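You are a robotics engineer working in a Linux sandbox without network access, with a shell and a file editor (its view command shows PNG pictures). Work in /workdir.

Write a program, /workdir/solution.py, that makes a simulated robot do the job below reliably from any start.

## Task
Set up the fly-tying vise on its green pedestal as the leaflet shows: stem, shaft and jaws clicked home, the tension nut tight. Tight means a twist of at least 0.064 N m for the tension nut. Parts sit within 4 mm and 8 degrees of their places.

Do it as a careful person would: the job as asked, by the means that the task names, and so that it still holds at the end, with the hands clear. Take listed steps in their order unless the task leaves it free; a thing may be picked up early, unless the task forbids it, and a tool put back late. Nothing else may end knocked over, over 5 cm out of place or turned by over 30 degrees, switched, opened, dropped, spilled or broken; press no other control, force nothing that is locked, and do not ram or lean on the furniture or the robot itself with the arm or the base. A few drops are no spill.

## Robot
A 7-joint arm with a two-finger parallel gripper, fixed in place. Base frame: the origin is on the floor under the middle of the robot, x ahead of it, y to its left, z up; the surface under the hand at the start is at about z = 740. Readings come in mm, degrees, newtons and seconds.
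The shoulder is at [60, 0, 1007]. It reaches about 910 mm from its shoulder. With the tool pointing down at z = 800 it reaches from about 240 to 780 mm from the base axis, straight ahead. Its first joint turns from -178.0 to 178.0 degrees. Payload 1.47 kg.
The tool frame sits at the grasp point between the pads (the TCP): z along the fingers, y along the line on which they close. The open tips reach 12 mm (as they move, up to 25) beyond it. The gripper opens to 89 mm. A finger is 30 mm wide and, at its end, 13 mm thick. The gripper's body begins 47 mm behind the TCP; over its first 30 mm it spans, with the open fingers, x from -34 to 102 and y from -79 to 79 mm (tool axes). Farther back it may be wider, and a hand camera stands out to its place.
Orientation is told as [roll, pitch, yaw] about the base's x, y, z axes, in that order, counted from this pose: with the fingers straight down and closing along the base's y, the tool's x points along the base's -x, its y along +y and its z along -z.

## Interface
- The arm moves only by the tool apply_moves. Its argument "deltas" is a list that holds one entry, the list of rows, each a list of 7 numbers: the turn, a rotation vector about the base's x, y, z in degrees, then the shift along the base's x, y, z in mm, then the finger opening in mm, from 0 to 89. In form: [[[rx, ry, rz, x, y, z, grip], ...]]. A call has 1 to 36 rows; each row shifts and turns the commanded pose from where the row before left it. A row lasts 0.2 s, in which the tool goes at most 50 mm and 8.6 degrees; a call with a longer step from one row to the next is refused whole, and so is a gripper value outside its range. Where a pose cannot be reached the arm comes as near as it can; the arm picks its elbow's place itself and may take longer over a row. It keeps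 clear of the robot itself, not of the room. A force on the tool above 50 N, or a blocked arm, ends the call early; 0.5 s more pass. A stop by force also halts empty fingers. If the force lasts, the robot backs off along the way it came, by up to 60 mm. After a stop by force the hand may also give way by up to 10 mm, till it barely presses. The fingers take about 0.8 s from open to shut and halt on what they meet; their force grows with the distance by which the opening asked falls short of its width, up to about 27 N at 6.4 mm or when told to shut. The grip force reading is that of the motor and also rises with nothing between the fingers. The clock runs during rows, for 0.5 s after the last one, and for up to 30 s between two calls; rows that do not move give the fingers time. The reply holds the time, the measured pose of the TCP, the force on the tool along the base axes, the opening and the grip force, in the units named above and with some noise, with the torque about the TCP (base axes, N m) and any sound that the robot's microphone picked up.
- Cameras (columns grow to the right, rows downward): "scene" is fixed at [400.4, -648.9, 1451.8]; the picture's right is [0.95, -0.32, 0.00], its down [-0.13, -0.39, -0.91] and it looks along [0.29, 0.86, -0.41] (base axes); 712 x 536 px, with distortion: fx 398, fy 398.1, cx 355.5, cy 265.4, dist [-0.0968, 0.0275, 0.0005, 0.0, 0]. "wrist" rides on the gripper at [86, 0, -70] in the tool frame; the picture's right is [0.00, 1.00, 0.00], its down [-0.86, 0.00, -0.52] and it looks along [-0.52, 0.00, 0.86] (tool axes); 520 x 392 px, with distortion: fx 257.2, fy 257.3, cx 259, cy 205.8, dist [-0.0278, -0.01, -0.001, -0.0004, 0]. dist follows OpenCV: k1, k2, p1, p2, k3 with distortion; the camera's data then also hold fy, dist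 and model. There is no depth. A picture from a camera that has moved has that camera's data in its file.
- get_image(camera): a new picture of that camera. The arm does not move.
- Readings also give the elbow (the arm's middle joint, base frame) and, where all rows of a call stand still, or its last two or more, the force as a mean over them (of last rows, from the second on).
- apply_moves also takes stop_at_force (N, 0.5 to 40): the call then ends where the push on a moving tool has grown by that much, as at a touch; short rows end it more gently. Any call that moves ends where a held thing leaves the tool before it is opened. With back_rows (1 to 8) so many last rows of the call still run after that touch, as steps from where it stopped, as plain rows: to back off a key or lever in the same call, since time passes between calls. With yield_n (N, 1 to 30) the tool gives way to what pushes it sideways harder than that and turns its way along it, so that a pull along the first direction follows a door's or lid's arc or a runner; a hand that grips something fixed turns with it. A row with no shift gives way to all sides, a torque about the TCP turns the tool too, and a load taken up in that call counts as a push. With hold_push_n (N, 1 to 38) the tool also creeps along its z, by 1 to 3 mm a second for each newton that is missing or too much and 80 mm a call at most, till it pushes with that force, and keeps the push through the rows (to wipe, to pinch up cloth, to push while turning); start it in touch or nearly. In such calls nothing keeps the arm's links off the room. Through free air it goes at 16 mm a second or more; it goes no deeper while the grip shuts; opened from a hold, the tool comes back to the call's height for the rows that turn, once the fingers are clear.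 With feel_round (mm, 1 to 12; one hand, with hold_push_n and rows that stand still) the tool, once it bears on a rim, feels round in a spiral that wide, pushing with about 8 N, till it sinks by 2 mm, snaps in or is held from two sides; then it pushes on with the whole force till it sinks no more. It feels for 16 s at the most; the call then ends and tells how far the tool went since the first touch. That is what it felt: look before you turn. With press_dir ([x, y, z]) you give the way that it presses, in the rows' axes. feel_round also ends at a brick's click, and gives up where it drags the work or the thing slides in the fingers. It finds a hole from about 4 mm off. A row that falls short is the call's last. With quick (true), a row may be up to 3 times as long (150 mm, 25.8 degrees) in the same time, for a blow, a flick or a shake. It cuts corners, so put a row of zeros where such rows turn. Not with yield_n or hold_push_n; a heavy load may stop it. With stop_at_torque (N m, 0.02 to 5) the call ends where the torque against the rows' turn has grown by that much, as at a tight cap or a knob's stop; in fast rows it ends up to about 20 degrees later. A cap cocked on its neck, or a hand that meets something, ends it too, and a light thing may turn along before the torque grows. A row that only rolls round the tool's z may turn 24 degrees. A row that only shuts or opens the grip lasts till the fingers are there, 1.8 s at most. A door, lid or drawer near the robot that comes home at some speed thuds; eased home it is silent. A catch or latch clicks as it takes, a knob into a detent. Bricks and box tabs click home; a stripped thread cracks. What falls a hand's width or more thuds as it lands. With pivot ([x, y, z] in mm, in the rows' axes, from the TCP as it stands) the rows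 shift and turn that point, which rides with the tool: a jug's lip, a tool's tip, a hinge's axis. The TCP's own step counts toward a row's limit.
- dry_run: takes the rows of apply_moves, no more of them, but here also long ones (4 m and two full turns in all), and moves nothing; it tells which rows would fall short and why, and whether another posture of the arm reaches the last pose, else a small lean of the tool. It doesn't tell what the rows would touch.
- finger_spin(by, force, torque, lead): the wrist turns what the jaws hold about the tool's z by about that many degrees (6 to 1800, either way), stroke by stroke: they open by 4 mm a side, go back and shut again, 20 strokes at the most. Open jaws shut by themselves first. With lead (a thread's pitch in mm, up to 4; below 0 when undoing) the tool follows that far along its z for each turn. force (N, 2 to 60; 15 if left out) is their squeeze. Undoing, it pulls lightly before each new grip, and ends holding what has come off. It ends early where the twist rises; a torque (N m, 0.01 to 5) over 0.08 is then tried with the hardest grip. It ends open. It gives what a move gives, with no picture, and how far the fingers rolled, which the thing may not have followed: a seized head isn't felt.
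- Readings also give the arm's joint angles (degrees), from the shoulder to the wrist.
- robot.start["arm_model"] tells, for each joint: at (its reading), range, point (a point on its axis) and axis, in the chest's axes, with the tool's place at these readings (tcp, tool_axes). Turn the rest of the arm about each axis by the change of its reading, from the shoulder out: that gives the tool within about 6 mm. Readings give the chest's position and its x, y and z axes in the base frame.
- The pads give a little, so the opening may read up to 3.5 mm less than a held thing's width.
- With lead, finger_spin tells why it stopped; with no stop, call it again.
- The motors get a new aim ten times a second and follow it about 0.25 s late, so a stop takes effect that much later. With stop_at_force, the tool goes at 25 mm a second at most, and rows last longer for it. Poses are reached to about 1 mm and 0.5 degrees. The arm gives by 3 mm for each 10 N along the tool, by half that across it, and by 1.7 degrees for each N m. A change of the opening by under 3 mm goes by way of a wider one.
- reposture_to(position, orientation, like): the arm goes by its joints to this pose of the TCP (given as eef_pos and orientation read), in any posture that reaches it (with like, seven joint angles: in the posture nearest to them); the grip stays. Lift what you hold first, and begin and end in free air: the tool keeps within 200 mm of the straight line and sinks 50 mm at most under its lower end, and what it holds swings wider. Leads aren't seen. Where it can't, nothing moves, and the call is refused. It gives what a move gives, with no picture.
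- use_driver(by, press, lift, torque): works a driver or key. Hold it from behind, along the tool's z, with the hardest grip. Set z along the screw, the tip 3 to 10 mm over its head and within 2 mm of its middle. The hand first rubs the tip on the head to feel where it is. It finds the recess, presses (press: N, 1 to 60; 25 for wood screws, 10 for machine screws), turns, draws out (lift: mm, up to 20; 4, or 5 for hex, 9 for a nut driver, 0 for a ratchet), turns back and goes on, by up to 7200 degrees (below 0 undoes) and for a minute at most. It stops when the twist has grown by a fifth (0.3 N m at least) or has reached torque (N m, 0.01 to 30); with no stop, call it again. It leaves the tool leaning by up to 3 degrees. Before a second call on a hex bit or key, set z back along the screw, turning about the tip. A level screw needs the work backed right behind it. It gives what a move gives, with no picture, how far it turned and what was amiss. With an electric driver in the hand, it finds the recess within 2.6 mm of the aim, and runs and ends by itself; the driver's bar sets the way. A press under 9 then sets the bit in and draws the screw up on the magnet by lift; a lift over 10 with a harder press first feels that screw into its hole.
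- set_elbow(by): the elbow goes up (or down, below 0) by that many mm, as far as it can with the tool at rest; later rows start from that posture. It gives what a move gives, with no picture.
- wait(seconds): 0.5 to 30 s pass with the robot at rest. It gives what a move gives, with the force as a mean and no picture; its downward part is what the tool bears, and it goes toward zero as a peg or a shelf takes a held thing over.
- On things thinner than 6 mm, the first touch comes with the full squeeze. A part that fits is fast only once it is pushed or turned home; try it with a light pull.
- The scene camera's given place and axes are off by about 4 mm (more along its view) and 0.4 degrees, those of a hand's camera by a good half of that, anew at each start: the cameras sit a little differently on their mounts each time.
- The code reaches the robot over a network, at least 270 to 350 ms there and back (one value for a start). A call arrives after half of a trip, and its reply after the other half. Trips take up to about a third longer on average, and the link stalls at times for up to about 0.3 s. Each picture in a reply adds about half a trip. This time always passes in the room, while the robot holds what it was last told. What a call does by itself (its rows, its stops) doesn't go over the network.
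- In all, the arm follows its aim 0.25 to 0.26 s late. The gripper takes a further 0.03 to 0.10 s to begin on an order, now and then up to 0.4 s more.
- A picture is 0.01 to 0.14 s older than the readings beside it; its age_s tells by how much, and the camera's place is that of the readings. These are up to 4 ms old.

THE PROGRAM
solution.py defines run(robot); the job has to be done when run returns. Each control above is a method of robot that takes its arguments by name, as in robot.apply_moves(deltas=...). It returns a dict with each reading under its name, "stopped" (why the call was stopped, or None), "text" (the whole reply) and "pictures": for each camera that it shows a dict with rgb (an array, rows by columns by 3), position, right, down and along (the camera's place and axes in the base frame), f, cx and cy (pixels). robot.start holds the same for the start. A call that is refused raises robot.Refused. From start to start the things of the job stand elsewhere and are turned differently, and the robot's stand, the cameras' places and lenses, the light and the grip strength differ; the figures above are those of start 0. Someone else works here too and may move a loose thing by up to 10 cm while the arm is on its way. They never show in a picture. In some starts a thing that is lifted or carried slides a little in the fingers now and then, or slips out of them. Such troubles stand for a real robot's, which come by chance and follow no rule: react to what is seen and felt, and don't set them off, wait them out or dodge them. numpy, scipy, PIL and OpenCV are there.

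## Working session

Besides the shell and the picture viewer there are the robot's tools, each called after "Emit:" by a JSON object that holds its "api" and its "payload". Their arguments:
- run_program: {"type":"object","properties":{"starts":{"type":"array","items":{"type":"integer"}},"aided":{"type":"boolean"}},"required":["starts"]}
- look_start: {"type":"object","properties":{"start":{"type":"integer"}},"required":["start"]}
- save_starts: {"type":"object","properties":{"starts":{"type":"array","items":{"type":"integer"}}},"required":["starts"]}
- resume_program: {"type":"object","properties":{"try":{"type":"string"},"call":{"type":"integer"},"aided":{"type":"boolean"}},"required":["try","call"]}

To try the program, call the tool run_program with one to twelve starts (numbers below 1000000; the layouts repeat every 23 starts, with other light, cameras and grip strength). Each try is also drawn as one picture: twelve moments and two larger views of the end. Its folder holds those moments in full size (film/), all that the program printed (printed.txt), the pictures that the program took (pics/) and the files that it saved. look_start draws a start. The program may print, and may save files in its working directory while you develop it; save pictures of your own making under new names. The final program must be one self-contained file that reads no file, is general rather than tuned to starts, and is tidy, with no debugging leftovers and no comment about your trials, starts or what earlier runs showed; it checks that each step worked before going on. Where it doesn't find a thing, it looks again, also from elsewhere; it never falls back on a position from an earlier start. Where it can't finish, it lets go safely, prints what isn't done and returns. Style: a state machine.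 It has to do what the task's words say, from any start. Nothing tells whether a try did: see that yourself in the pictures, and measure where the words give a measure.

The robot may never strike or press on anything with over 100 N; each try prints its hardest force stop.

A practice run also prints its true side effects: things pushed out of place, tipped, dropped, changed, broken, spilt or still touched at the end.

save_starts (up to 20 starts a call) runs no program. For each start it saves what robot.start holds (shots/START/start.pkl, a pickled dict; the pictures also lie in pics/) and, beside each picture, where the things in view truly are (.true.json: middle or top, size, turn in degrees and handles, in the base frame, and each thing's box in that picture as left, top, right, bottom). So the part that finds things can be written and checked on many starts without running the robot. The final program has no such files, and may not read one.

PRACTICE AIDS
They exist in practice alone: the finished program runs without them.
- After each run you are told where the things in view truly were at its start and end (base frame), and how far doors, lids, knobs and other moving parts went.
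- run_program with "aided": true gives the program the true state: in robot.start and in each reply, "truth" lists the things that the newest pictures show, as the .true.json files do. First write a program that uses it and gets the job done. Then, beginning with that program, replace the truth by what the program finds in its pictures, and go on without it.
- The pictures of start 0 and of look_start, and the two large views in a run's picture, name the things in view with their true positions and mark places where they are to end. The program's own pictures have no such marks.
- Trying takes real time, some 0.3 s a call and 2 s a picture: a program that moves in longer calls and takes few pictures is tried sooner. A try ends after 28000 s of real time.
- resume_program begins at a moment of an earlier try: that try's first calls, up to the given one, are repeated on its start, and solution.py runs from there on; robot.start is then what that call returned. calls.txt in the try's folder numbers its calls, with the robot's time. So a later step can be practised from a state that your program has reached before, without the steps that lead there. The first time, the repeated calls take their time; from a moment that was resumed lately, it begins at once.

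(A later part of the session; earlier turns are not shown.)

```bash
cd /workdir; cat src/j_job.py
```

```text
# ---------------------------------------------------------------------------
# The job, as a state machine. Each state is a method that returns the next
# state; a Setback in any of them leads to recover.
# ---------------------------------------------------------------------------

SURVEY = ((420, 6, (-45, -15, 15, 45)), (500, 20, (44, 22, 0, -22, -44)),
          (590, 37, (-42.5, -25.5, -8.5, 8.5, 25.5, 42.5)))      # reach, tilt and bearings of its pictures
SIDE_LEANS = (15, 35, 55)
MOST_VISITS = 14        # to one state for one part
REVIEW = ("stacker funnel", "head", CRADLE, PLATE)      # what later steps may disturb
HOME = 2.5              # a part this near to its place is home
THREAD = 4.7            # the nut's way along the thread
PITCH = 0.75            # and its way in one turn
EASING = 3.0            # the hand rises so much as it drags, which takes weight off the pedestal
TIGHT = 0.15            # the twist asked for on the nut, in N m


class Job:
    def __init__(self, robot):
        self.robot, self.arm, self.world = robot, Arm(robot), World()
        self.world.floor = TABLE + 165      # until it is known what stands on the table
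        self.ahead = 0.0                    # the bearing of the table's middle
        self.part = self.transfer = self.grasp = self.stroke = None
        self.held = None                    # the part's pose in the hand
        self.imprint = None                 # how it looked there
        self.hanging = None                 # the way down in the hand's axes, when it was last looked at
        self.unchecked = None               # the part that is thought to be on the vise, until that is seen
        self.exit = None                    # a pose to which the hand can back out
        self.last_seen = {}
        self.to_park, self.avoid, self.drags, self.swings = [], [], [], {}
        self.parking = self.engaged = self.turned = self.stale = self.reviewing = False
        self.tight = False                  # the nut
        self.to_review = list(REVIEW)
        self.visits, self.setbacks = Counter(), Counter()

    def run(self):
        state = self.find_pedestal
        while state:
            self.visits[state.__name__, self.part] += 1
            if self.visits[state.__name__, self.part] > MOST_VISITS and state != self.give_up:
                state = self.give_up
            try:
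                state = state()
            except (Setback, self.robot.Refused) as setback:
                print(f"{self.part.name if self.part else 'table'}: {setback}")
                state = self.recover

    # Helpers ---------------------------------------------------------------

    @property
    def load(self):
        return None if self.held is None else (self.part.shape, self.held)

    @property
    def fast(self):
        """The parts that have clicked, and the nut once it is tight."""
        return CLICKING[:max(self.arm.clicks, 0)] + (NUT,) * self.tight

    @property
    def loose(self):
        """The parts on the vise that have yet to be made fast."""
        return [part for name, part in PARTS.items()
                if name in (*CLICKING, NUT) and name in self.world.mounted and name not in self.fast]

    def travel(self, joints, refusals=0):
        """Goes to a posture; where the arm refuses one way, by another."""
        for stage in self.world.route(self.arm.joints, joints, self.arm.opening, self.load, refusals):
            try:
                self.arm.jump(stage)
            except NoWay:
                if refusals == 4:
                    raise
                return self.travel(joints, refusals + 1)
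            self.exit = None

    def posture(self, tool, near, loyalty=20.0):
        found = self.world.posture(tool, near, loyalty)
        if not found:
            raise NoWay("a pose is out of reach")
        return found[0]

    def hop(self, tool):
        """A short move through free air: by the joints, which is the more exact, if they need turn but little."""
        found = self.world.posture(tool, self.arm.joints, 5.0)
        if found and np.abs(found[0] - self.arm.joints).max() < 25:
            self.arm.jump(found[0])
        elif not self.arm.move(tool, 3, 4):
            raise Setback("the hand met something")

    def back_out(self):
        """Leaves a tight spot the way that the hand came. Tells whether it could."""
        way_out, self.exit = self.exit, None
        return way_out is None or self.arm.move(way_out, 5, 5 if self.load else 8)

    def look_from(self, postures):
        pictures = []
        for joints in postures:
            with suppress(NoWay):
                self.travel(joints)
                if not self.load:
                    self.arm.fingers(WIDE_OPEN)
                pictures.append(self.arm.look())
        if not pictures:
            raise Setback("there is no place to look from")
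        return pictures

    def look_at(self, name, target, distance, count=3, leans=(0, 28, 50)):
        return self.look_from(self.world.views(target, count, distance, self.arm.joints, (name,), leans, self.load))

    def look_beside(self, part, at):
        """Pictures of the whole of a part on the vise."""
        return self.look_at(part.name, apply(at, part.shape.middle), 95 + 0.7 * part.shape.radius, 3, SIDE_LEANS)

    def look_down(self, places):
        """Pictures from high above the table, for places given as reach, bearing and tilt."""
        def postures_above():
            for place in places:
                for tool in [shift(up * Z) @ survey_pose(*place) for up in (0, 40, 80, 120)]:
                    found = self.world.posture(tool, self.arm.joints)
                    if found and self.world.room(found[0], WIDE_OPEN, self.load) > 15:
                        yield found[0]
                        break
        return self.look_from(postures_above())

    def measure(self, name, guesses, spread, pictures):
        """The best match of a thing among those near it."""
        shape = PARTS[name].shape if name in PARTS else self.world.shapes[name]
        screens = self.world.screens(apply(guesses[0], shape.middle), (name,), shape.radius + 90)
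        return best_fit(shape, guesses, spread, pictures, screens)

    def sight_pedestal(self):
        """Measures the pedestal anew; after a setback from farther off, with the parts that may have swung."""
        world, at = self.world, self.world.poses["pedestal"]
        swinging = [name for name in (CRADLE, SIGHT_ARM) if name in world.mounted and self.stale]
        distance = 310 if swinging else 230 if "stem" in world.mounted else 150
        pictures = self.look_at("pedestal", apply(at, (10, 0, 25)), distance)
        guesses = []
        for reach, least in ((0, 0.5), (30, 0.38), (110, 0.33)):
            guesses.append(search(PEDESTAL, at, reach, range(-12, 13, 2), pictures, 2 + reach // 100) if reach else at)
            match = self.measure("pedestal", guesses, FLAT, pictures)
            if match.score > least:
                break
        else:
            raise Setback("the pedestal is not where it was")
        world.move("pedestal", match.at)
        self.stale = gap(at, match.at)[0] > 30
        for name in swinging:
            guess = search(PARTS[name].shape, world.poses[name], 0, range(0, 360, 2), pictures)
            match = self.measure(name, [world.poses[name], guess], (0.1, 0.1, 0.1, 0.1, 0.1, 3), pictures)
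            if match.score > 0.33:
                world.move(name, match.at)

    def sight_mounted(self, name, target=None):
        """Measures a part on the vise anew: as a whole, or from close by at one place."""
        world, shape, at = self.world, PARTS[name].shape, self.world.poses[name]
        if name == "stem":
            at = pose(at[:3, 3], frame(at[:3, 2], world.poses["pedestal"][:3, 0]))
        pictures = self.look_beside(PARTS[name], at) if target is None else self.look_at(name, target, 110, 3, SIDE_LEANS)
        guesses = [at, search(shape, at, 6, range(-30, 31, 2) if name in TILLERS else (0,), pictures)]
        match = self.measure(name, guesses, (1.5, 1.5, 1, 1, 1, 0.01) if name == "stem" else (2, 2, 1.5, 3, 3, 4), pictures)
        if match.score < 0.3:
            raise Setback(f"the {name} is not where it was")
        world.move(name, match.at)

    def sight_held(self):
        """A picture in the hand's own frame."""
        picture = self.arm.look()
        picture.carrier, picture.opening = np.eye(4), self.arm.opening + 3
        return picture

    def take_imprint(self, picture):
        shape, pivot = self.part.shape, apply(inverse(self.held), 15 * Z)
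        seen = fit(shape, self.held, (0.7, 0.3, 0.01, 0.5, 1, 0.5), [picture], schedule=FINE, pivot=pivot)
        self.imprint, self.hanging = Imprint(shape, seen.at, picture), -self.arm.tool[2, :3]

    def slid(self):
        """Tells whether the part has slid in the fingers, and notes by how much. One
        picture tells little of depth, so it is taken to slide a way that it has hung."""
        if self.arm.opening < 0.6 * self.grasp.width:
            raise Setback("it slipped out of the fingers")
        picture = self.sight_held()
        ways = [unit(way * (1, 0, 1)) for way in (self.hanging, -self.arm.tool[2, :3])]
        step = min(40 / self.part.shape.radius, 3)
        motions = [(shift(length * way) @ turn(Y, k * step, 15 * Z), 0.004 * abs(k) + 0.003 * abs(length))
                   for way in ways for length in np.arange(-3, 12, 0.6) for k in range(-8, 9)]
        share, motion = max(((self.imprint.agreement(motion, picture) - doubt, motion) for motion, doubt in motions),
                            key=lambda pair: pair[0])
        if share < self.imprint.agreement(np.eye(4), picture) + 0.12:
            return False
        self.held = motion @ self.held
        askew = self.part.spare is not None and abs(self.held[2, 2]) < np.cos(np.radians(5))
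        self.grasp = replace(self.grasp, tool=inverse(self.held), fitting=self.grasp.fitting and not askew)
        self.take_imprint(picture)
        return True

    def suppose(self, at):
        """Takes the part to be on the vise, no longer in the hand."""
        self.world.mount(self.part.name, at)
        self.held, self.unchecked, self.engaged = None, self.part, False

    def short_of(self, distance):
        """The tool's pose with the part so far short of its goal."""
        return shift(-distance * self.transfer.way) @ self.transfer.goal @ inverse(self.held)

    def left(self):
        """How far the held part still has to go."""
        return (self.transfer.goal - self.arm.tool @ self.held)[:3, 3] @ self.transfer.way

    def press(self, force, end):
        """Pushes the held part until it is so near to its goal, or comes no farther."""
        before = np.inf
        while end + 0.5 < (left := self.left()) < before - 0.7:
            self.arm.push(self.transfer.way, force, left - end)
            before = left

    def close_on(self, tool, width):
        """Goes from a pose behind the tool's pose to that pose, and grasps."""
        arm = self.arm
        self.exit = arm.aim
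        slacks = [(tips[:, 2] - self.world.level(tips)).min() for opening in (arm.grip, width)
                  for tips in [apply(tool, box_corners(hand_boxes(opening)[:4]).reshape(-1, 3))]]
        if min(slacks) > 2.5:
            arm.move(tool, 3, 4)
        elif arm.move(tool @ shift(0, 0, -5), 3, 4):
            arm.move(shift(-(slacks[0] + 2) * Z) @ tool, 0.7, 2)
        self.world.misses.append(finger_tips(tool, width))
        miss = (inverse(tool) @ arm.tool)[:3, 3]
        if miss[2] < -2.5:
            raise Setback("the fingers met something on their way")
        for opening in (width - 7, 0) if width > 40 else (0,):      # empty fingers would dig into the table
            arm.fingers(opening)
            if not max(width - 4, 0.6 * width) < arm.opening < width + 2:
                raise Setback(f"the fingers closed to {arm.opening:.1f} mm instead of {width:.1f}")
        self.world.misses.pop()
        return (inverse(tool) @ arm.tool)[:3, 3] * (1, 0, 1) if min(slacks) <= 2.5 else miss * (1, 0, 1)

    def pinch_pose(self, poses, opening, near):
        """Of the tool poses the one that is best reached from straight behind, and the posture there."""
        options = [(found, tool) for tool in poses if (found := pick_posture(self.world, tool, opening, np.zeros(3)))]
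        if not options:
            raise Setback("the hand has no room")
        (_, joints), tool = min(options, key=lambda pair: pair[0][0] + abs(pair[0][1][6] - near[6]) / 1000)
        return tool, joints

    def swing_to(self, name, angle):
        """Turns a part about the stem toward that angle from its place, loosely held, and measures it anew."""
        arm, world = self.arm, self.world
        found = plan_swing(world, name, angle - world.swing(name))
        if not found:
            raise Setback("the hand has no room")
        (tool, *arc), width, above = found
        arm.fingers(width + FINGER_PLAY)
        self.travel(above)
        self.exit = arm.aim
        if arm.move(tool, 3, 3):
            arm.fingers(width + 0.5)
            all(arm.move(stop, 3, 5) for stop in arc)
            world.move(name, arm.tool @ inverse(tool) @ world.poses[name])
            self.exit = arm.aim @ shift(0, 0, -LIFT)
            arm.fingers(width + FINGER_PLAY)
        self.back_out()
        self.sight_mounted(name)

    # States: getting to know the table -------------------------------------

    def find_pedestal(self):
        pictures = [Picture(shot) for shot in self.robot.start["pictures"].values()]
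        start = bearing(self.arm.tool[:3, 3] - SHOULDER)
        for side in (0, -35, 35, -70):
            contrast, at = max((Overview([picture], 2500).green_patch() for picture in pictures),
                               key=lambda pair: pair[0])
            if contrast > 0.42:
                self.ahead = bearing(at[:3, 3] - SHOULDER)
                return self.survey
            pictures = self.look_down([(500, start + side, 25)])
        raise Setback("the pedestal is not to be seen")

    def survey(self):
        world, pictures = self.world, []
        first = world.cloth is None
        for _ in range(2):
            offset = RANDOM.uniform(-11, 11) if pictures or not first else 0
            way = 1 if wrap(bearing(self.arm.tool[:3, 3] - SHOULDER) - self.ahead) < 0 else -1
            pictures += self.look_down([(max(reach + 3 * offset, 420), self.ahead + way * side + offset, tilt)
                                        for reach, tilt, sides in SURVEY for side in sides])
            take_stock(world, pictures, first)
            if all(name in world.poses for name in PARTS) or not first:
                break
        self.stale = True
        return self.calibrate if first else self.choose

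    def calibrate(self):
        """Corrects the camera's mount, and with it the pedestal's pose, in close pictures."""
< truncated lines 294-400 >
...part = self.world, self.part
        self.swings = plan_clearing(world, part, can_take)
        self.stroke = not self.swings and plan_stroke(world, part)
        if self.stroke:
            return self.slide
        name = not self.swings and blocker(world, part, can_take, apply(world.poses[part.name], part.mark))
        self.swings = self.swings or not name and plan_clearing(world, part, plan_stroke)
        return self.make_room if self.swings else self.clear_away(name)

    def clear_away(self, name):
        if not name or name in self.to_park:
            raise Setback("the hand has no room for it")
        self.to_park.insert(0, name)
        return self.choose

    def slide(self):
        arm, name, (tool, above, step, pressing) = self.arm, self.part.name, self.stroke
        arm.fingers(STROKE_OPENING)
        self.travel(above)
        self.exit = arm.aim
        if not arm.move(shift(5 * pressing * Z) @ tool, 3, 4):
            raise Setback("the fingers met something on their way")
        if pressing:
            arm.move(shift(-3 * Z) @ tool, 0.7, 2)
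            arm.wipe(step, 4)
        else:
            arm.move(shift(step) @ tool, 3, 6)
        self.world.move(name, shift((arm.tool - tool)[:3, 3] * (1, 1, 0)) @ self.world.poses[name])
        self.exit = shift(30 * Z) @ arm.aim
        self.back_out()
        return self.find

    def take(self):
        arm, world, part, transfer = self.arm, self.world, self.part, self.transfer
        arm.fingers(min(arm.grip, self.grasp.width + FINGER_PLAY))
        self.travel(transfer.above)
        arm.fingers(self.grasp.width + FINGER_PLAY)
        glance = self.measure(part.name, [transfer.at], (1, 1, 1, 1, 1, 1), [arm.look()])
        if glance.score < 0.2 and self.visits["take", part] != 3:
            world.drop(part.name)
            return self.hunt
        miss = self.close_on(transfer.at @ self.grasp.tool, self.grasp.width)
        pull = world.pull(part.name)
        self.held = shift(-miss) @ inverse(self.grasp.tool)
        world.drop(part.name), world.handled.add(part.name)
        self.take_imprint(self.sight_held())
        self.exit = shift(pull + LIFT * Z) @ arm.aim
        if (pull.any() and not arm.move(shift(pull) @ arm.aim, 2, 8)) or not arm.move(self.exit, 3, 8):
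            self.last_seen[part.name], self.held = arm.tool[:3, 3], None
            raise Setback("it does not come free")
        return self.carry

    def carry(self):
        transfer = self.transfer
        self.travel(self.posture(self.short_of(transfer.lead), transfer.before))
        if self.slid():
            return self.plan
        self.exit = self.arm.aim
        if self.parking:
            return self.lay_down
        if self.part.name == PLATE:
            return self.slot_in
        self.hop(self.short_of(self.part.depth + 4.5))
        return self.put_on

    def lay_down(self):
        self.arm.move(self.short_of(self.transfer.short or -3), 1.5, 3)
        if self.left() > self.transfer.short + 6:
            raise Setback("it met something on its way down")
        return self.let_go

    def put_on(self):
        """Pushes the part along its way. Where it sticks, the hand feels round for the way."""
        arm, part, way = self.arm, self.part, self.transfer.way
        end, slack = (THREAD, 1.4) if part.name == NUT else (self.transfer.short, HOME)
        force, clicks = 4 if way[2] < -0.5 else 3, arm.clicks
        self.engaged, self.unchecked = True, None
        for radius in (2.5, 4, 4, 5, 0):
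            self.press(force, end)
            if self.left() < -2 * HOME:
                raise Setback("it went past its place")
            if arm.clicks < clicks:
                raise Setback("it pushed another part loose")
            if self.left() < end + slack or arm.clicks > clicks:
                break
            if not radius:
                raise Setback(f"it sticks {self.left():.1f} mm short of its place")
            arm.push(way, force, 8, feel_round=radius)
        if part.name in CLICKING and not self.transfer.short:
            for harder in (1, 1.5, 2, 2.5):
                if arm.clicks == clicks:
                    arm.push(way, force * harder, 6)
            if arm.clicks == clicks:
                arm.push(-way, 2.5, 6)
                if self.left() > HOME + 1:
                    raise Setback("it does not click")
            arm.clicks = CLICKING.index(part.name) + 1
        return self.tighten if part.name == NUT else self.let_go

    def slot_in(self):
        """Lowers the plate into its clip, which would swing along if the hand felt round. Seen edge-on,
        the plate may have slid unnoticed; so it is in once it goes well below where the clip's rim was felt."""
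        arm, way, rim = self.arm, self.transfer.way, self.part.depth
        across = self.transfer.goal[:3, 1]
        self.engaged, self.unchecked = True, None
        for aside in (0, 0.9, -0.9, 3.4, 0, -1.8, 1.8):
            self.hop(shift(aside * across) @ self.short_of(rim + 10))
            self.press(4, self.transfer.short)
            left = self.left()
            if left < -2 * HOME:
                raise Setback("it went past its place")
            if left < rim - 5:
                return self.let_go
            rim = max(rim, left)
            arm.move(shift(-(self.part.depth + 6) * way) @ arm.aim, 2, 5)
        raise Setback("it does not go into its clip")

    def tighten(self):
        """Screws the nut on. The hand follows it between the spins, with open fingers."""
        arm, goal, way, held = self.arm, self.transfer.goal, self.transfer.way, self.held
        arm.push(way, 1.5, 0)
        left = self.left()
        self.suppose(arm.tool @ held)
        for _ in range(7):
            self.tight = arm.spin(540, TIGHT)
            if self.tight or self.loose[0].name != NUT or arm.opening < self.grasp.width + 3:
                break
            left = max(left - 1.5 * PITCH, 0.5)
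            self.hop(pose(goal[:3, 3] - left * way, frame(way, arm.tool[:3, 0])) @ shift(-held[:3, 3]))
        self.exit = arm.aim @ shift(0, 0, -LIFT)
        arm.fingers(max(arm.grip, self.grasp.width + FINGER_PLAY))
        self.back_out()
        return self.choose

    def let_go(self):
        arm, world, part = self.arm, self.world, self.part
        if part.name not in CLICKING and not (self.parking and self.transfer.short):
            arm.push(self.transfer.way, 1, 0)
        if self.parking:
            world.put(part.name, part.shape, self.transfer.goal)
            self.held, self.to_park = None, [name for name in self.to_park if name != part.name]
        else:
            self.suppose(arm.tool @ self.held)
        self.exit = arm.aim @ shift(0, 0, -LIFT)
        arm.fingers(self.grasp.width + FINGER_PLAY)
        self.back_out()
        return self.choose

    def check(self):
        """Looks whether the part sits in its place."""
        world, part, pictures = self.world, self.part, []
        self.sight_pedestal()
        if part.base in TILLERS:
            self.sight_mounted(part.base)
        goal, way = world.goal(part)
        axis, swinging = way @ goal[:3, :3], part.name in (CRADLE, SIGHT_ARM, "head", "shaft")
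        for swings in ((0,), range(0, 360, 3) if swinging else (0,)):
            pictures += self.look_beside(part, goal)
            line = scattered([goal @ turn(axis, angle) for angle in swings],
                             -np.outer(np.arange(0, part.depth + 8, 1.5), way))
            guesses = [goal, line[rate(part.shape, line, pictures, 1.5).argmax()]]
            guesses.append(polish(part.shape, guesses[1], (1, 1, 2, 3, 3, 4), pictures)[0])
            match = self.measure(part.name, guesses, (2, 2, 3, 3, 3, 4), pictures)
            if match.score > 0.36:
                break
        if part.name == CUP:
            match.at = by_mouth(match.at, pictures)
        offset = goal[:3, 3] - match.at[:3, 3]
        left, tilt = offset @ way, angle_between(match.at[:3, :3] @ axis, way)
        if match.score < 0.27 or norm(offset - left * way) > 4 or tilt > 12:
            self.last_seen[part.name], self.unchecked = goal[:3, 3], None
            self.tight &= part.name != NUT
            world.drop(part.name)
            if match.score > 0.27:
                world.put(part.name, part.shape, match.at)
            raise Setback("it is not on the vise")
        world.mount(part.name, match.at)
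        if left > HOME * (1 + self.reviewing) and part.name not in self.fast:
            return self.press_down if part.base == "stem" and part.name != "head" else self.regrip
        if part in self.loose:
            return self.regrip
        self.unchecked = part if part.name in TILLERS else None
        return self.straighten if self.unchecked else self.choose

    def regrip(self):
        """Takes hold again of a part that is on its way but not home."""
        world, part = self.world, self.part
        self.transfer = transfer = plan_fitting(world.without(part.name), part, grasps(part))
        if not transfer:
            raise Setback("the hand has no room for it")
        self.grasp = grasp = transfer.grasp
        tool = shift((world.poses[part.name] - transfer.goal)[:3, 3]) @ transfer.goal @ grasp.tool
        swing = angle_between(world.poses[part.name][:3, 2], transfer.goal[:3, 2]) * (part.name == "shaft")
        self.arm.fingers(grasp.width + FINGER_PLAY + min(swing, 30))
        self.travel(self.posture(tool @ shift(0, 0, -LIFT), transfer.before))
        self.held = shift(-self.close_on(tool, grasp.width)) @ inverse(grasp.tool)
        self.take_imprint(self.sight_held())
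        world.drop(part.name)
        self.exit = self.short_of(transfer.lead)
        return self.put_on

    def press_down(self):
        """Pushes a ring down the stem with the finger tips."""
        arm, world, part = self.arm, self.world, self.part
        goal, way = world.goal(part)
        top = part.shape.bounds[0, 1, 2] + tip_reach(11.5)
        left = (goal - world.poses[part.name])[:3, 3] @ way
        tools = [goal @ pose((0, 0, top + left + 10), frame(-Z, heading(side))) for side in range(0, 360, 45)]
        tool, above = self.pinch_pose(tools, 14, arm.joints)
        arm.fingers(14 + FINGER_PLAY)
        self.travel(above)
        self.exit = arm.aim
        if arm.move(tool, 3, 4):
            arm.fingers(11.5)
            arm.move(shift((left + 12) * way) @ tool, 1.5, 5)
            arm.fingers(20)
        self.back_out()
        return self.check

    def straighten(self):
        """Turns a part that swings about the stem to its place."""
        name = SIGHT_ARM if self.part.name == PLATE else self.part.name
        if abs(self.world.swing(name)) < 1 + 0.2 * self.visits["straighten", self.part]:
            self.unchecked = None
            return self.choose
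        self.swing_to(name, 0)
        return self.straighten

    def make_room(self):
        """Swings parts on the stem out of the hand's way; the last inspection turns them back."""
        for name, angle in self.swings.items():
            if abs(self.world.swing(name) - angle) > 8:
                self.swing_to(name, angle)
                return self.make_room
        return self.choose

    # States: the pedestal ---------------------------------------------------

    def turn_pedestal(self):
        """Plans the pedestal's turn, and which parts have to be laid elsewhere."""
        world = self.world
        while self.stale:
            self.sight_pedestal()
        self.drags, self.to_park = plan_drags(world) if self.visits["drag", self.part] < 10 else ([], [])
        self.avoid = [at for _, at in self.drags]
        if not self.drags:
            self.turned = True
            loose = [name for name in PARTS if not world.in_holder(name)]
            self.to_park = list(awkward_parts(world, world.poses["pedestal"], loose))
        return self.choose if self.to_park or self.turned else self.drag

    def drag(self):
        arm, world, handle = self.arm, self.world, self.drags[0][0]
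        stops = [at for _, at in takewhile(lambda step: step[0] is handle, self.drags[:4])]
        start = world.poses["pedestal"]
        tools = [start @ tool for tool in handle.tools() if reachable(world, start @ tool, [stops[-1] @ tool])]
        tool, above = self.pinch_pose(tools, handle.width, arm.joints)
        arm.fingers(handle.width + FINGER_PLAY)
        self.travel(above)
        self.stale = True
        tool = tool @ shift(self.close_on(tool, handle.width) * Z)
        for at in stops:
            moved = arm.move(shift(EASING * Z) @ at @ inverse(start) @ tool, 3, 30)
            self.exit = arm.aim @ shift(0, 0, -LIFT - 15)
            if not moved:
                raise Setback("the pedestal does not slide")
            world.move("pedestal", at)
        arm.fingers(handle.width + 14)
        self.back_out()
        return self.turn_pedestal

    # States: setbacks and the end -------------------------------------------

    def recover(self):
        arm, world = self.arm, self.world
        self.setbacks[self.part] += 1
        arm.rest()
        if self.load and arm.opening < 0.6 * self.grasp.width:
            self.last_seen[self.part.name], self.held = arm.tool[:3, 3], None
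            if self.engaged:
                self.suppose(self.transfer.goal)
        if not self.load and (arm.grip == 0 or arm.grip < arm.opening - 2):
            arm.fingers(arm.opening + FINGER_PLAY)
        if not self.back_out() and self.engaged:
            return self.let_go
        self.engaged, self.stale = False, True
        if world.cloth is None:
            return self.survey if "pedestal" in world.poses else self.find_pedestal
        return self.survey if self.setbacks[self.part] % 3 == 0 and not self.load else self.choose

    def inspect(self):
        """Has the parts checked again that later steps may have disturbed."""
        if not self.to_review:
            return self.finish
        self.unchecked, self.reviewing = PARTS[self.to_review.pop(0)], True
        return self.choose

    def give_up(self):
        """Lays down what the hand holds."""
        with suppress(Setback, self.robot.Refused):
            self.back_out()
            if self.load:
                self.parking = True
                self.transfer = plan_parking(self.world, self.part, [self.grasp], [self.world.poses["pedestal"]])
                if self.transfer:
                    self.travel(self.transfer.before)
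                    self.lay_down()
                    self.let_go()
        return self.finish

    def finish(self):
        with suppress(Setback, self.robot.Refused):
            self.look_down([(400, self.ahead, 0)])
        undone = [name for name, part in PARTS.items() if name not in self.world.mounted or part is self.unchecked]
        print(f"Not done: {', '.join(undone)}." if undone else "The vise is set up.")
        return None


def run(robot):
    Job(robot).run()
```

```bash
cd /workdir; sed -n 290,402p src/j_job.py
```

```text
        return self.calibrate if first else self.choose

    def calibrate(self):
        """Corrects the camera's mount, and with it the pedestal's pose, in close pictures."""
        world, at = self.world, self.world.poses["pedestal"]
        pictures = self.look_at("pedestal", apply(at, (10, 0, 25)), 150, 4)
        pictures += self.look_at("pedestal", apply(at, SOCKET), 105)
        screens, fits = world.screens(at[:3, 3], ("pedestal",)), []
        for mount in (self.arm.mount.copy(), CAMERA_MOUNT):
            self.arm.mount[:] = mount
            fits.append((fit(PEDESTAL, at, FLAT, pictures, screens, ROUGH + FINE, True), self.arm.mount.copy()))
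        match, self.arm.mount[:] = max(fits, key=lambda pair: pair[0].score)
        if match.score < 0.42:
            self.arm.mount[:], world.cloth = CAMERA_MOUNT, None
            raise Setback("the pedestal is not where it was")
        world.move("pedestal", match.at)
        self.stale = False
        return self.choose

    # States: one part -------------------------------------------------------

    def choose(self):
        pending = [part for part in PARTS.values() if part.name not in self.world.mounted]
        if self.loose and not self.load:
            self.unchecked = self.loose[0]
        if self.unchecked:
            self.part, self.parking = self.unchecked, False
            return self.check
        if not pending:
            self.part = None
            return self.inspect
        if not self.load:
            self.parking = bool(self.to_park)
            self.part = PARTS[self.to_park[0]] if self.parking else pending[0]
            if not self.parking and self.part.name == "stem" and not self.turned:
                return self.turn_pedestal
        return self.aim

    def aim(self):
        """Measures the thing onto which the part goes, where it first meets it."""
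        world, part = self.world, self.part
        while self.stale:
            self.sight_pedestal()
        if part.base != "pedestal" and part.base in world.mounted and not self.parking:
            goal, way = world.goal(part)
            cloud = apply(world.poses[part.base], world.shapes[part.base].cloud)
            entry = cloud[np.linalg.norm(cloud - goal[:3, 3] + part.depth * way, axis=1).argmin()]
            self.sight_mounted(part.base, entry + 10 * way)
        return self.plan if self.load else self.find

    def find(self):
        world, part = self.world, self.part
        if part.name not in world.poses:
            return self.hunt
        middle = apply(world.poses[part.name], part.shape.middle)
        pictures = self.look_at(part.name, middle, 95 + 0.7 * part.shape.radius)
        for name, board in BOARDS.items():
            if cdist(apply(world.poses[name], board.cloud), [apply(world.poses[part.name], part.mark)]).min() < 45:
                match = fit(board, world.poses[name], (2, 2, 0.01, 0.01, 0.01, 0.3), pictures, world.screens(middle, (name,)))
                if match.score > 0.3:
                    world.move(name, match.at)
        match = close_match(part, world, pictures)
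        self.last_seen[part.name] = middle
        if match.score < 0.36 - 0.01 * self.visits["find", part]:
            if match.score < 0.24:
                world.blanks.append((part.name, apply(world.poses[part.name], part.mark)))
            world.drop(part.name)
            return self.hunt
        world.put(part.name, part.shape, match.at)
        return self.find if norm(apply(match.at, part.shape.middle) - middle) > 15 else self.plan

    def hunt(self):
        """Looks round the place where the part was last seen; now and then also on the vise."""
        world, name = self.world, self.part.name
        if name in self.last_seen:
            spot = vec(*self.last_seen.pop(name)[:2], TABLE + 10)
            pictures = self.look_at(name, spot, 215 + self.part.shape.radius, 5, (0, 15, 30))
            find_parts([name], pictures, world, CELLS[np.linalg.norm(CELLS - spot, axis=2) < 190], True)
        if name in world.poses:
            return self.find
        if name in world.handled and not self.parking and self.visits["hunt", self.part] % 3 == 2:
            self.suppose(world.goal(self.part)[0])
            return self.check
        return self.survey

    def plan(self):
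        """Plans to put the part on; else to make room for that, or to lay it elsewhere."""
        world, part = self.world, self.part
        choice = [self.grasp] if self.load else choices(world, part)
        if self.load and (self.loose or (self.setbacks[part] % 3 == 2 and part.name != PLATE)):
            self.parking = True
        self.transfer = None if self.parking else plan_fitting(world, part, choice)
        if not self.transfer and not self.load:
            self.swings = part.name in world.handled and not self.parking and plan_clearing(world, part, can_fit)
            if self.swings:
                return self.make_room
            if not can_take(world, part):
                return self.free_part
            if not self.parking and not can_place(world, part):
                return self.clear_away(blocker(world, part, can_place, world.goal(part)[0][:3, 3]))
        if not self.transfer:
            self.parking = True
            self.transfer = plan_parking(world, part, choice, [world.poses["pedestal"]] + self.avoid)
        if not self.transfer:
            raise Setback("there is no place to lay it")
        self.grasp = self.transfer.grasp
        return self.carry if self.load else self.take

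    def free_part(self):
        """Plans what to do about a part that lies where the hand cannot take it."""
        world, part = self.world, self.part
        self.swings = plan_clearing(world, part, can_take)
        self.stroke = not self.swings and plan_stroke(world, part)
```

```bash
cd /workdir; cat src/h_grasp.py
```

```text
# ---------------------------------------------------------------------------
# Planning how a part gets from where it lies to where it is wanted.
# ---------------------------------------------------------------------------

PAD_CHAMFER = 2.0
PAD_SLACK = 2.0     # the pads keep so far clear of whatever stands out beside them
STROKE_OPENING = 4.0
MOST_FALL = 24.0    # the greatest height from which a part is let go
CLEARINGS = [{name: way * angle} for angle in (45, 90, 135) for name, way in ((SIGHT_ARM, -1), (CRADLE, 1))]
CLEARINGS += [{SIGHT_ARM: -45, CRADLE: 45}, {SIGHT_ARM: -90, CRADLE: 90}]


@dataclass(eq=False)
class Grasp:
    tool: np.ndarray        # the tool's pose in the part's frame
    width: float
    cost: float
    fitting: bool           # whether the part may be put on with it

    @cached_property
    def corners(self):
        return apply(self.tool, box_corners(hand_boxes(min(self.width + FINGER_PLAY, WIDE_OPEN))).reshape(-1, 3))


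def make_grasps(part, sinks):
    """Ways to hold the part. For the hand's axes and the corners of its tips at the end
    of a pinch's stretch, sinks gives the lengths by which they go beyond that."""
    leans = (0, 5, 10, 17, 25, 33, 45, 60, 75, 90, 120, 150)
    for pinch, lean in product(part.pinches, {sign * lean for lean in leans for sign in (1, -1)} | {180}):
        line = np.linspace(pinch.start, pinch.end, 41)
        length, tip = norm(line[-1] - line[0]), tip_reach(pinch.width)
        boxes, margins = hand_boxes(pinch.width + 2.8).copy(), SHUT_MARGINS[:, None]
        boxes[:4, :, 0] += (-PAD_SLACK, PAD_SLACK)
        approach = rotation(pinch.across * lean) @ pinch.approach
        axes = frame(approach, np.cross(pinch.across, approach))
        local = line @ axes
        for aside in (0, 5, -5, 9, -9, 12, -12, 14, -14):
            flush = pose(axes @ (local[20, 0] - aside, local[20, 1], local[:, 2].max() - tip), axes)
            for sink in sinks(axes, apply(flush, [(x, y * (pinch.width / 2 + 10.5), tip) for x in (-15, 15) for y in (-1, 1)])):
                behind_tip = local[:, 2].max() + sink - local[:, 2]
                off_middle = np.abs(local[:, 0] - local[20, 0] + aside)[(behind_tip > PAD_CHAMFER) & (behind_tip < 38)]
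                held, tool = length * (off_middle < 14.5).sum() / len(line), flush @ shift(0, 0, sink)
                if held < pinch.least or off_middle.min() > 10 or (
                        box_distances(boxes, apply(inverse(tool), part.shape.cloud)) < margins).any():
                    continue
                cost = (pinch.cost + abs(lean) / 60 + abs(aside) / 30 + abs(sink - pinch.sink) / 40
                        + 1.5 * max(0, 1 - held / min(length - 3.2, 16)))
                fitting = cost < FIRM if part.spare is None else (pinch.cost, lean % 180, aside, -sink) == (0, 0, 0, part.spare)
                for half in (0, 180)[:1 + part.spins % 2]:
                    yield Grasp(tool @ turn(Z, half), pinch.width, cost, fitting)


@cache
def grasps(part):
    """The part's grasps, the best first."""
    return sorted(make_grasps(part, lambda *_: (12, 6, 2, -0.3, -1.2, -3, -6, -10)), key=lambda grasp: grasp.cost)


def choices(world, part):
    return resting_grasps(part, tuple(world.poses[part.name][2, :3].round(6)))


@lru_cache(4)
def resting_grasps(part, up):
    """The part's grasps, and those in which the tips just clear what it rests on that way up."""
    floor, planes = (part.shape.cloud @ up).min() + 0.6, up @ part.twins[:, :3]

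    def sinks(axes, tips):
        near = planes[(planes[:, :3] @ axes[:, 2] < -0.3) & (np.abs(planes[:, :3] @ axes[:, 1]) < 0.2)]
        lengths = (floor - (tips @ near[:, :3].T + near[:, 3]).min(0, initial=np.inf)) / (near[:, :3] @ axes[:, 2])
        return {length for length in lengths.round(1) if -10 < length < 12}

    return sorted([*grasps(part), *make_grasps(part, sinks)], key=lambda grasp: grasp.cost)


@dataclass
class Transfer:
    grasp: Grasp
    at: np.ndarray          # the part's pose now, and
    goal: np.ndarray        # its pose then, both as the grasp takes it
    way: np.ndarray
    lead: float             # from so far off it goes straight along way
    above: np.ndarray       # the posture from which the hand comes down
    before: np.ndarray      # the posture from which the part goes on
    short: float            # how far short of its goal the hand has to let go
    cost: float


def reachable(world, tool, others):
    """The cost of a pose, and the posture at the first of the others, if the
    arm can go straight between it and each of them."""
    there, found = world.posture(tool), []
    for other in others if there else ():
        found.append(world.posture(other, there[0], 20.0))
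        if not found[-1] or np.abs(found[-1][0] - there[0]).max() > 42:
            return None
    return there and (there[1], found[0][0])


def pick_posture(world, tool, width, pull):
    """The cost of grasping with this pose, and the posture that starts it."""
    if tool[2, 2] > 0.02 or abs(tool[2, 1]) > 0.6:
        return None
    opening, room = min(width + FINGER_PLAY, WIDE_OPEN), 2.0
    for stop in [tool @ shift(0, 0, -back) for back in (0, 12, 28, LIFT)]:
        if (room := min(room, world.hand_room(stop, opening))) < 0:
            return None
    found = reachable(world, tool, [tool @ shift(0, 0, -LIFT), shift(pull + LIFT * Z) @ tool])
    tips = finger_tips(tool, width)
    doubt = sum(max(0, 3 - cdist(tips, other).min(1).mean() / 4) for other in world.misses)
    return found and (found[0] + (2 - room) / 4 + doubt, found[1])


def place_posture(world, tool, width, way, lead, shorts):
    """The cost of putting a part on along way, the posture that starts it, and
    how far short of home the part must be let go. A short below zero asks for room to spare."""
    if tool[2, 2] > 0.3:
        return None
    opening = min(width + FINGER_PLAY, WIDE_OPEN)
    lowest = apply(tool, box_corners(hand_boxes(opening)).reshape(-1, 3))[:, 2].min()
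    for short in (short for short in shorts if lowest - short * way[2] > TABLE):
        end = shift(-short * way) @ tool
        if world.hand_room(end, opening) >= 0 and world.hand_room(end, width, SHUT_MARGINS) >= 0:
            stops = [shift(-back * way) @ tool for back in np.linspace(lead, short, 5)[:-1]]
            stops += [end @ shift(0, 0, -back) for back in (25, LIFT)]
            found = all(world.hand_room(stop, opening) >= 0 for stop in stops) and reachable(
                world, end, [stops[0], stops[-1]])
            return (found[0] + max(short, 0) / 40, found[1], max(short, 0)) if found else None
    return None


def picks(world, part, grasp):
    """The ways to take the part with this grasp: cost, first posture and the part's pose."""
    if grasp not in world.cache:
        poses, without, pull = world.poses[part.name] @ part.twins, world.without(part.name), world.pull(part.name)
        lowest = (poses[:, 2, :3] @ grasp.corners.T).min(1) + poses[:, 2, 3]
        world.cache[grasp] = [(*found, at) for at in poses[lowest > TABLE] for tool in [at @ grasp.tool]
                              if (found := pick_posture(world, tool, grasp.width, pull)) and all(
                                  without.hand_room(shift(pull + up * Z) @ tool, grasp.width, SHUT_MARGINS) >= 0
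                                  for up in (0, 15, 30, LIFT))]
    return world.cache[grasp]


def can_lift(world, part):
    raised = shift(world.pull(part.name) + LIFT * Z) @ world.poses[part.name]
    return world.without(part.name).load_room(part.shape, raised) >= 0


def can_take(world, part, most=np.inf):
    return can_lift(world, part) and any(picks(world, part, grasp) for grasp in choices(world, part) if grasp.cost < most)


def plan_transfer(world, part, goals, way, lead, shorts, choice, enough):
    """The best of the grasps that suits both where the part lies and one of
    the goals; the search ends once a plan costs less than enough. A part that
    is not in the world is in the hand already."""
    best, without, in_hand = None, world.without(part.name), part.name not in world.poses
    for grasp in choice if in_hand or can_lift(world, part) else ():
        if best and best.cost < max(grasp.cost + 0.3, enough):
            break
        starts = [(0, np.zeros(7), None)] if in_hand else picks(world, part, grasp)
        ends = [(*found, goal) for goal in (goals if starts else ())
                if (found := place_posture(without, goal @ grasp.tool, grasp.width, way, lead, shorts))]
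        for start, end in product(starts, ends):
            cost = grasp.cost + (start[0] + end[0]) / 2 + abs(start[1][6] - end[1][6]) / 1500
            if not best or cost < best.cost:
                best = Transfer(grasp, start[2], end[3], way, lead, start[1], end[1], end[2], cost)
    return best


def plan_fitting(world, part, choice, enough=0.0):
    """A transfer of the part to its place on the vise. Only as a last resort is one that
    clicks let go short of it, or the shaft put in on its side, to swing down by itself."""
    (goal, way), choice = world.goal(part), [grasp for grasp in choice if grasp.fitting]
    options = [(part.twins, range(0, 32, 4) if part.depth > 60 else (0, 1.5, 3))]
    if part.name in CLICKING:
        options = [(part.twins, (-2,)), (part.twins, (3, 6))]
    if part.name == "shaft":
        options.append(([turn(X, 90), turn(X, -90)], range(12, 28, 3)))
    lead = part.depth + (14 if part.name in ("shaft", "jaws") else 30)
    for turns, shorts in options:
        if transfer := plan_transfer(world, part, [goal @ each for each in turns], way, lead, shorts, choice, enough):
            return transfer
    return None


def free_poses(world, part, up, avoid, count=8):
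    """Roomy places within easy reach for the part to rest in, away from the
    pedestal at any of the poses to avoid."""
    rest = resting_poses(part, [up])[0]
    others = KDTree(np.vstack([world.cloud((part.name,)), world.border])[:, :2])
    vise = KDTree(np.vstack([apply(at, PEDESTAL.cloud) for at in avoid])[:, :2])
    ahead, rated = bearing(avoid[0][:3, 3] - SHOULDER), []
    for reach, side, yaw in RANDOM.uniform((330, -55, 0), (620, 55, 360), (600, 3)):
        spot = SHOULDER + reach * heading(ahead + side)
        spot[2] = world.level(spot[None])[0]
        at = shift(spot) @ turn(Z, yaw) @ rest
        points = apply(at, part.shape.cloud[::4])[:, :2]
        room = min(others.query(points)[0].min(), vise.query(points)[0].min() - 70, 45)
        if room > 12 and world.on_table(spot):
            rated.append((room - abs(reach - 480) / 15, at))
    return [at for _, at in sorted(rated, key=lambda pair: -pair[0])[:count]]


def plan_parking(world, part, choice, avoid):
    """A transfer that lays the part down in the open: in one of its stances, else so
    that it tips over toward one, else any way up."""
    in_hand, turns = part.name not in world.poses, part.twins[:, :3, :3]
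    now = -choice[0].tool[:3, 2] if in_hand else world.poses[part.name][2, :3]
    tumbles = [up for up in unit(RANDOM.normal(size=(200, 3))) if in_hand or (turns @ up @ now).max() < 0.8]
    tumbles.sort(key=lambda up: RANDOM.uniform(0, 0.4) - (turns @ up @ np.transpose(part.stances)).max())
    for up, fall in [(up, 1.5 if part.loft(up) > 11 else 9) for up in part.stances] + [
            (up, MOST_FALL) for up in (*tumbles, now)]:
        floor, planes = (part.shape.cloud @ up).min() - fall, up @ turns
        able = (grasp for grasp in choice if (planes @ grasp.corners.T).min(1).max() > floor
                and (in_hand or picks(world, part, grasp)))
        if first := next(able, None):
            rests = [at @ twin for at in free_poses(world, part, up, avoid, 3 if part.spins > 4 else 12)
                     for twin in part.twins]
            if transfer := plan_transfer(world, part, rests, -Z, fall + 30, np.arange(0, fall + 1, 1.5), chain([first], able), 2):
                return transfer
    return None


def can_place(world, part):
    return bool(plan_fitting(world.without(part.name), part, grasps(part), np.inf))


def plan_stroke(world, part):
    """How to slide a part to where it can be taken, with the finger tips on its top or else behind it:
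    the tool's first pose, the posture above that, the shift, and whether the tips press down."""
    at, without, shape = world.poses[part.name], world.without(part.name), part.shape
    cloud, top, things = apply(at, shape.cloud), apply(at, part.mark), without.cloud()
    top[2], bottom = cloud[np.linalg.norm((cloud - top)[:, :2], axis=1) < 12, 2].max(), cloud[:, 2].min()
    tools, paths = [], []
    for lean, side, camera in product((0, 10, 20, 30, 45, 60, 68), range(-180, 180, 24), (1, -1)):
        outward = heading(bearing(top - SHOULDER) + side)
        axes = frame(-Z * np.cos(np.radians(lean)) + outward * np.sin(np.radians(lean)), camera * outward)
        tool = pose(top - axes @ (-15 * camera, 0, tip_reach(STROKE_OPENING)), axes)
        if found := without.posture(tool):
            if lean and top[2] < bottom + 24 and without.hand_room(tool, STROKE_OPENING) >= 0:
                tools.append((found[1] + lean / 50, tool, True))
            if lean <= 20 and top[2] > bottom + 7:
                middle = apply(at, part.weight) * (1, 1, 0) + (bottom + 2.5) * Z
                tools.append((found[1] + lean / 50 + 2, shift(middle - top - 15 * outward) @ tool, False))
    others = KDTree(things[(things[:, 2] > bottom + 2.5) & (things[:, 2] < bottom + 50), :2])
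    for length, side in product((35, 80, 130, 190, 260), range(0, 360, 6)):
        path = np.linspace(0 * Z, length * heading(side), length // 10 + 1)
        rise = world.height(shape, shift(path[-1]) @ at) - world.height(shape, at)
        if world.on_table(top + 1.3 * path[-1]) and norm((top + path[-1] - SHOULDER)[:2]) < 730 and rise > -2:
            rooms = np.array([others.query((cloud[::3] + step)[:, :2])[0].min() for step in path])
            if (rooms > min(rooms[0] - 1, 2)).all():
                paths.append((length / 10 + np.maximum(15 - rooms, 0).sum() + max(50 - rooms[-1], 0) / 3 + rise, path))
    paths.sort(key=itemgetter(0)), tools.sort(key=itemgetter(0))

    def clear(things, stops):
        return all(things.hand_room(stop, STROKE_OPENING) >= 0 for stop in stops)

    def strokes(path):
        for _, tool, pressing in tools:
            for back in (0,) if pressing else range(16, 70, 4):
                start = shift(-back * unit(path[-1])) @ tool
                stops = [shift(step) @ start for step in (30 * Z, 15 * Z, *path[::2], path[-1])]
                if not clear(without, stops[2:] if back <= 16 else stops[2:3]):
                    break
                if clear(without if pressing else world, stops[2::-1]):
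                    if found := reachable(world, shift(path[-1] / 2) @ start, [stops[0], start, stops[-1]]):
                        yield start, found[1], path[-1], pressing
                    break

    last_resort = None
    for stroke in islice(filter(None, (next(strokes(path), None) for _, path in paths[:100])), 20):
        there = without.copy()
        there.put(part.name, shape, shift(stroke[2]) @ at)
        if can_take(there, part, 0.4):
            return stroke
        last_resort = last_resort or can_take(there, part) and stroke
    return last_resort


def blocker(world, part, able, spot):
    """The loose part near the spot without which the hand would be able to move this one."""
    def distance(name):
        return norm(apply(world.poses[name], PARTS[name].mark) - spot)
    others = [name for name in PARTS if name in world.poses and name not in (part.name, *world.mounted)]
    return next((name for name in sorted(others, key=distance)[:4] if able(world.without(name), part)), None)


def can_fit(world, part):
    return bool(plan_fitting(world, part, choices(world, part), np.inf))


def riders(world, name):
    """A part on the stem, and what swings along with it."""
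    return [other for other in world.mounted if name in (other, PARTS[other].base)]


def plan_swing(world, name, angle):
    """How to turn a part about the stem by that angle, or by some of it: the tool's
    poses along the arc, the width between the fingers, and the posture before the first pose."""
    centre, rest, options = world.poses["stem"][:3, 3], reduce(World.without, riders(world, name), world), []
    motions = [turn(Z, step, centre) for step in np.linspace(0, angle, int(abs(angle) / 6) + 2)[:9]]
    for other, lean, side in product(riders(world, name), (0, 20, -20, 40, -40, 60, -60, 85, -85), (X, -X)):
        at = world.poses[other]
        for spot, width in TILLERS[other]:
            tool = (pose(apply(at, spot), frame(Z, at[:3, 0])) @ turn(Y, lean) @ pose(axes=frame(-Z, side))
                    @ shift(0, 0, 12 - tip_reach(width)))
            if found := pick_posture(world, tool, width, np.zeros(3)):
                arc = list(takewhile(lambda stop: reachable(rest, tool, [stop, stop @ shift(0, 0, -LIFT)]) and all(
                    rest.hand_room(stop @ shift(0, 0, -back), width + FINGER_PLAY) >= 0 for back in (0, 20, LIFT)),
                    [motion @ tool for motion in motions]))
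                if len(arc) > 1:
                    options.append((found[0] + abs(lean) / 60 - len(arc), arc, width, found[1]))
    return min(options, key=lambda option: option[0])[1:] if options else None


def plan_clearing(world, part, able):
    """Angles to which the sight arm or the cradle could be swung, each to its own side,
    so that the hand would be able to move this part."""
    if part.name not in TILLERS and not able(reduce(World.without, TILLERS, world), part):
        return {}
    for swings in CLEARINGS:
        if all(name in world.mounted and abs(angle - world.swing(name)) > 15 and swings_clear(world, name, angle)
               for name, angle in swings.items()):
            there = world.copy()
            for name, angle in swings.items():
                there.move(name, turn(Z, angle - world.swing(name), world.poses["stem"][:3, 3]) @ world.poses[name])
            if able(there, part):
                return swings
    return {}


def swings_clear(world, name, angle):
    """Whether nothing is in the way of a part that swings about the stem to that angle."""
    centre, moving = world.poses["stem"][:3, 3], riders(world, name)
    cloud = np.vstack([apply(world.poses[other], PARTS[other].shape.cloud) for other in moving])
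    cloud = cloud[np.linalg.norm((cloud - centre)[:, :2], axis=1) > 30]
    others = KDTree(world.cloud(tuple(moving)))
    return all(others.query(apply(turn(Z, step, centre), cloud))[0].min() > 5
               for step in np.linspace(0, angle - world.swing(name), 30)[3:])
```

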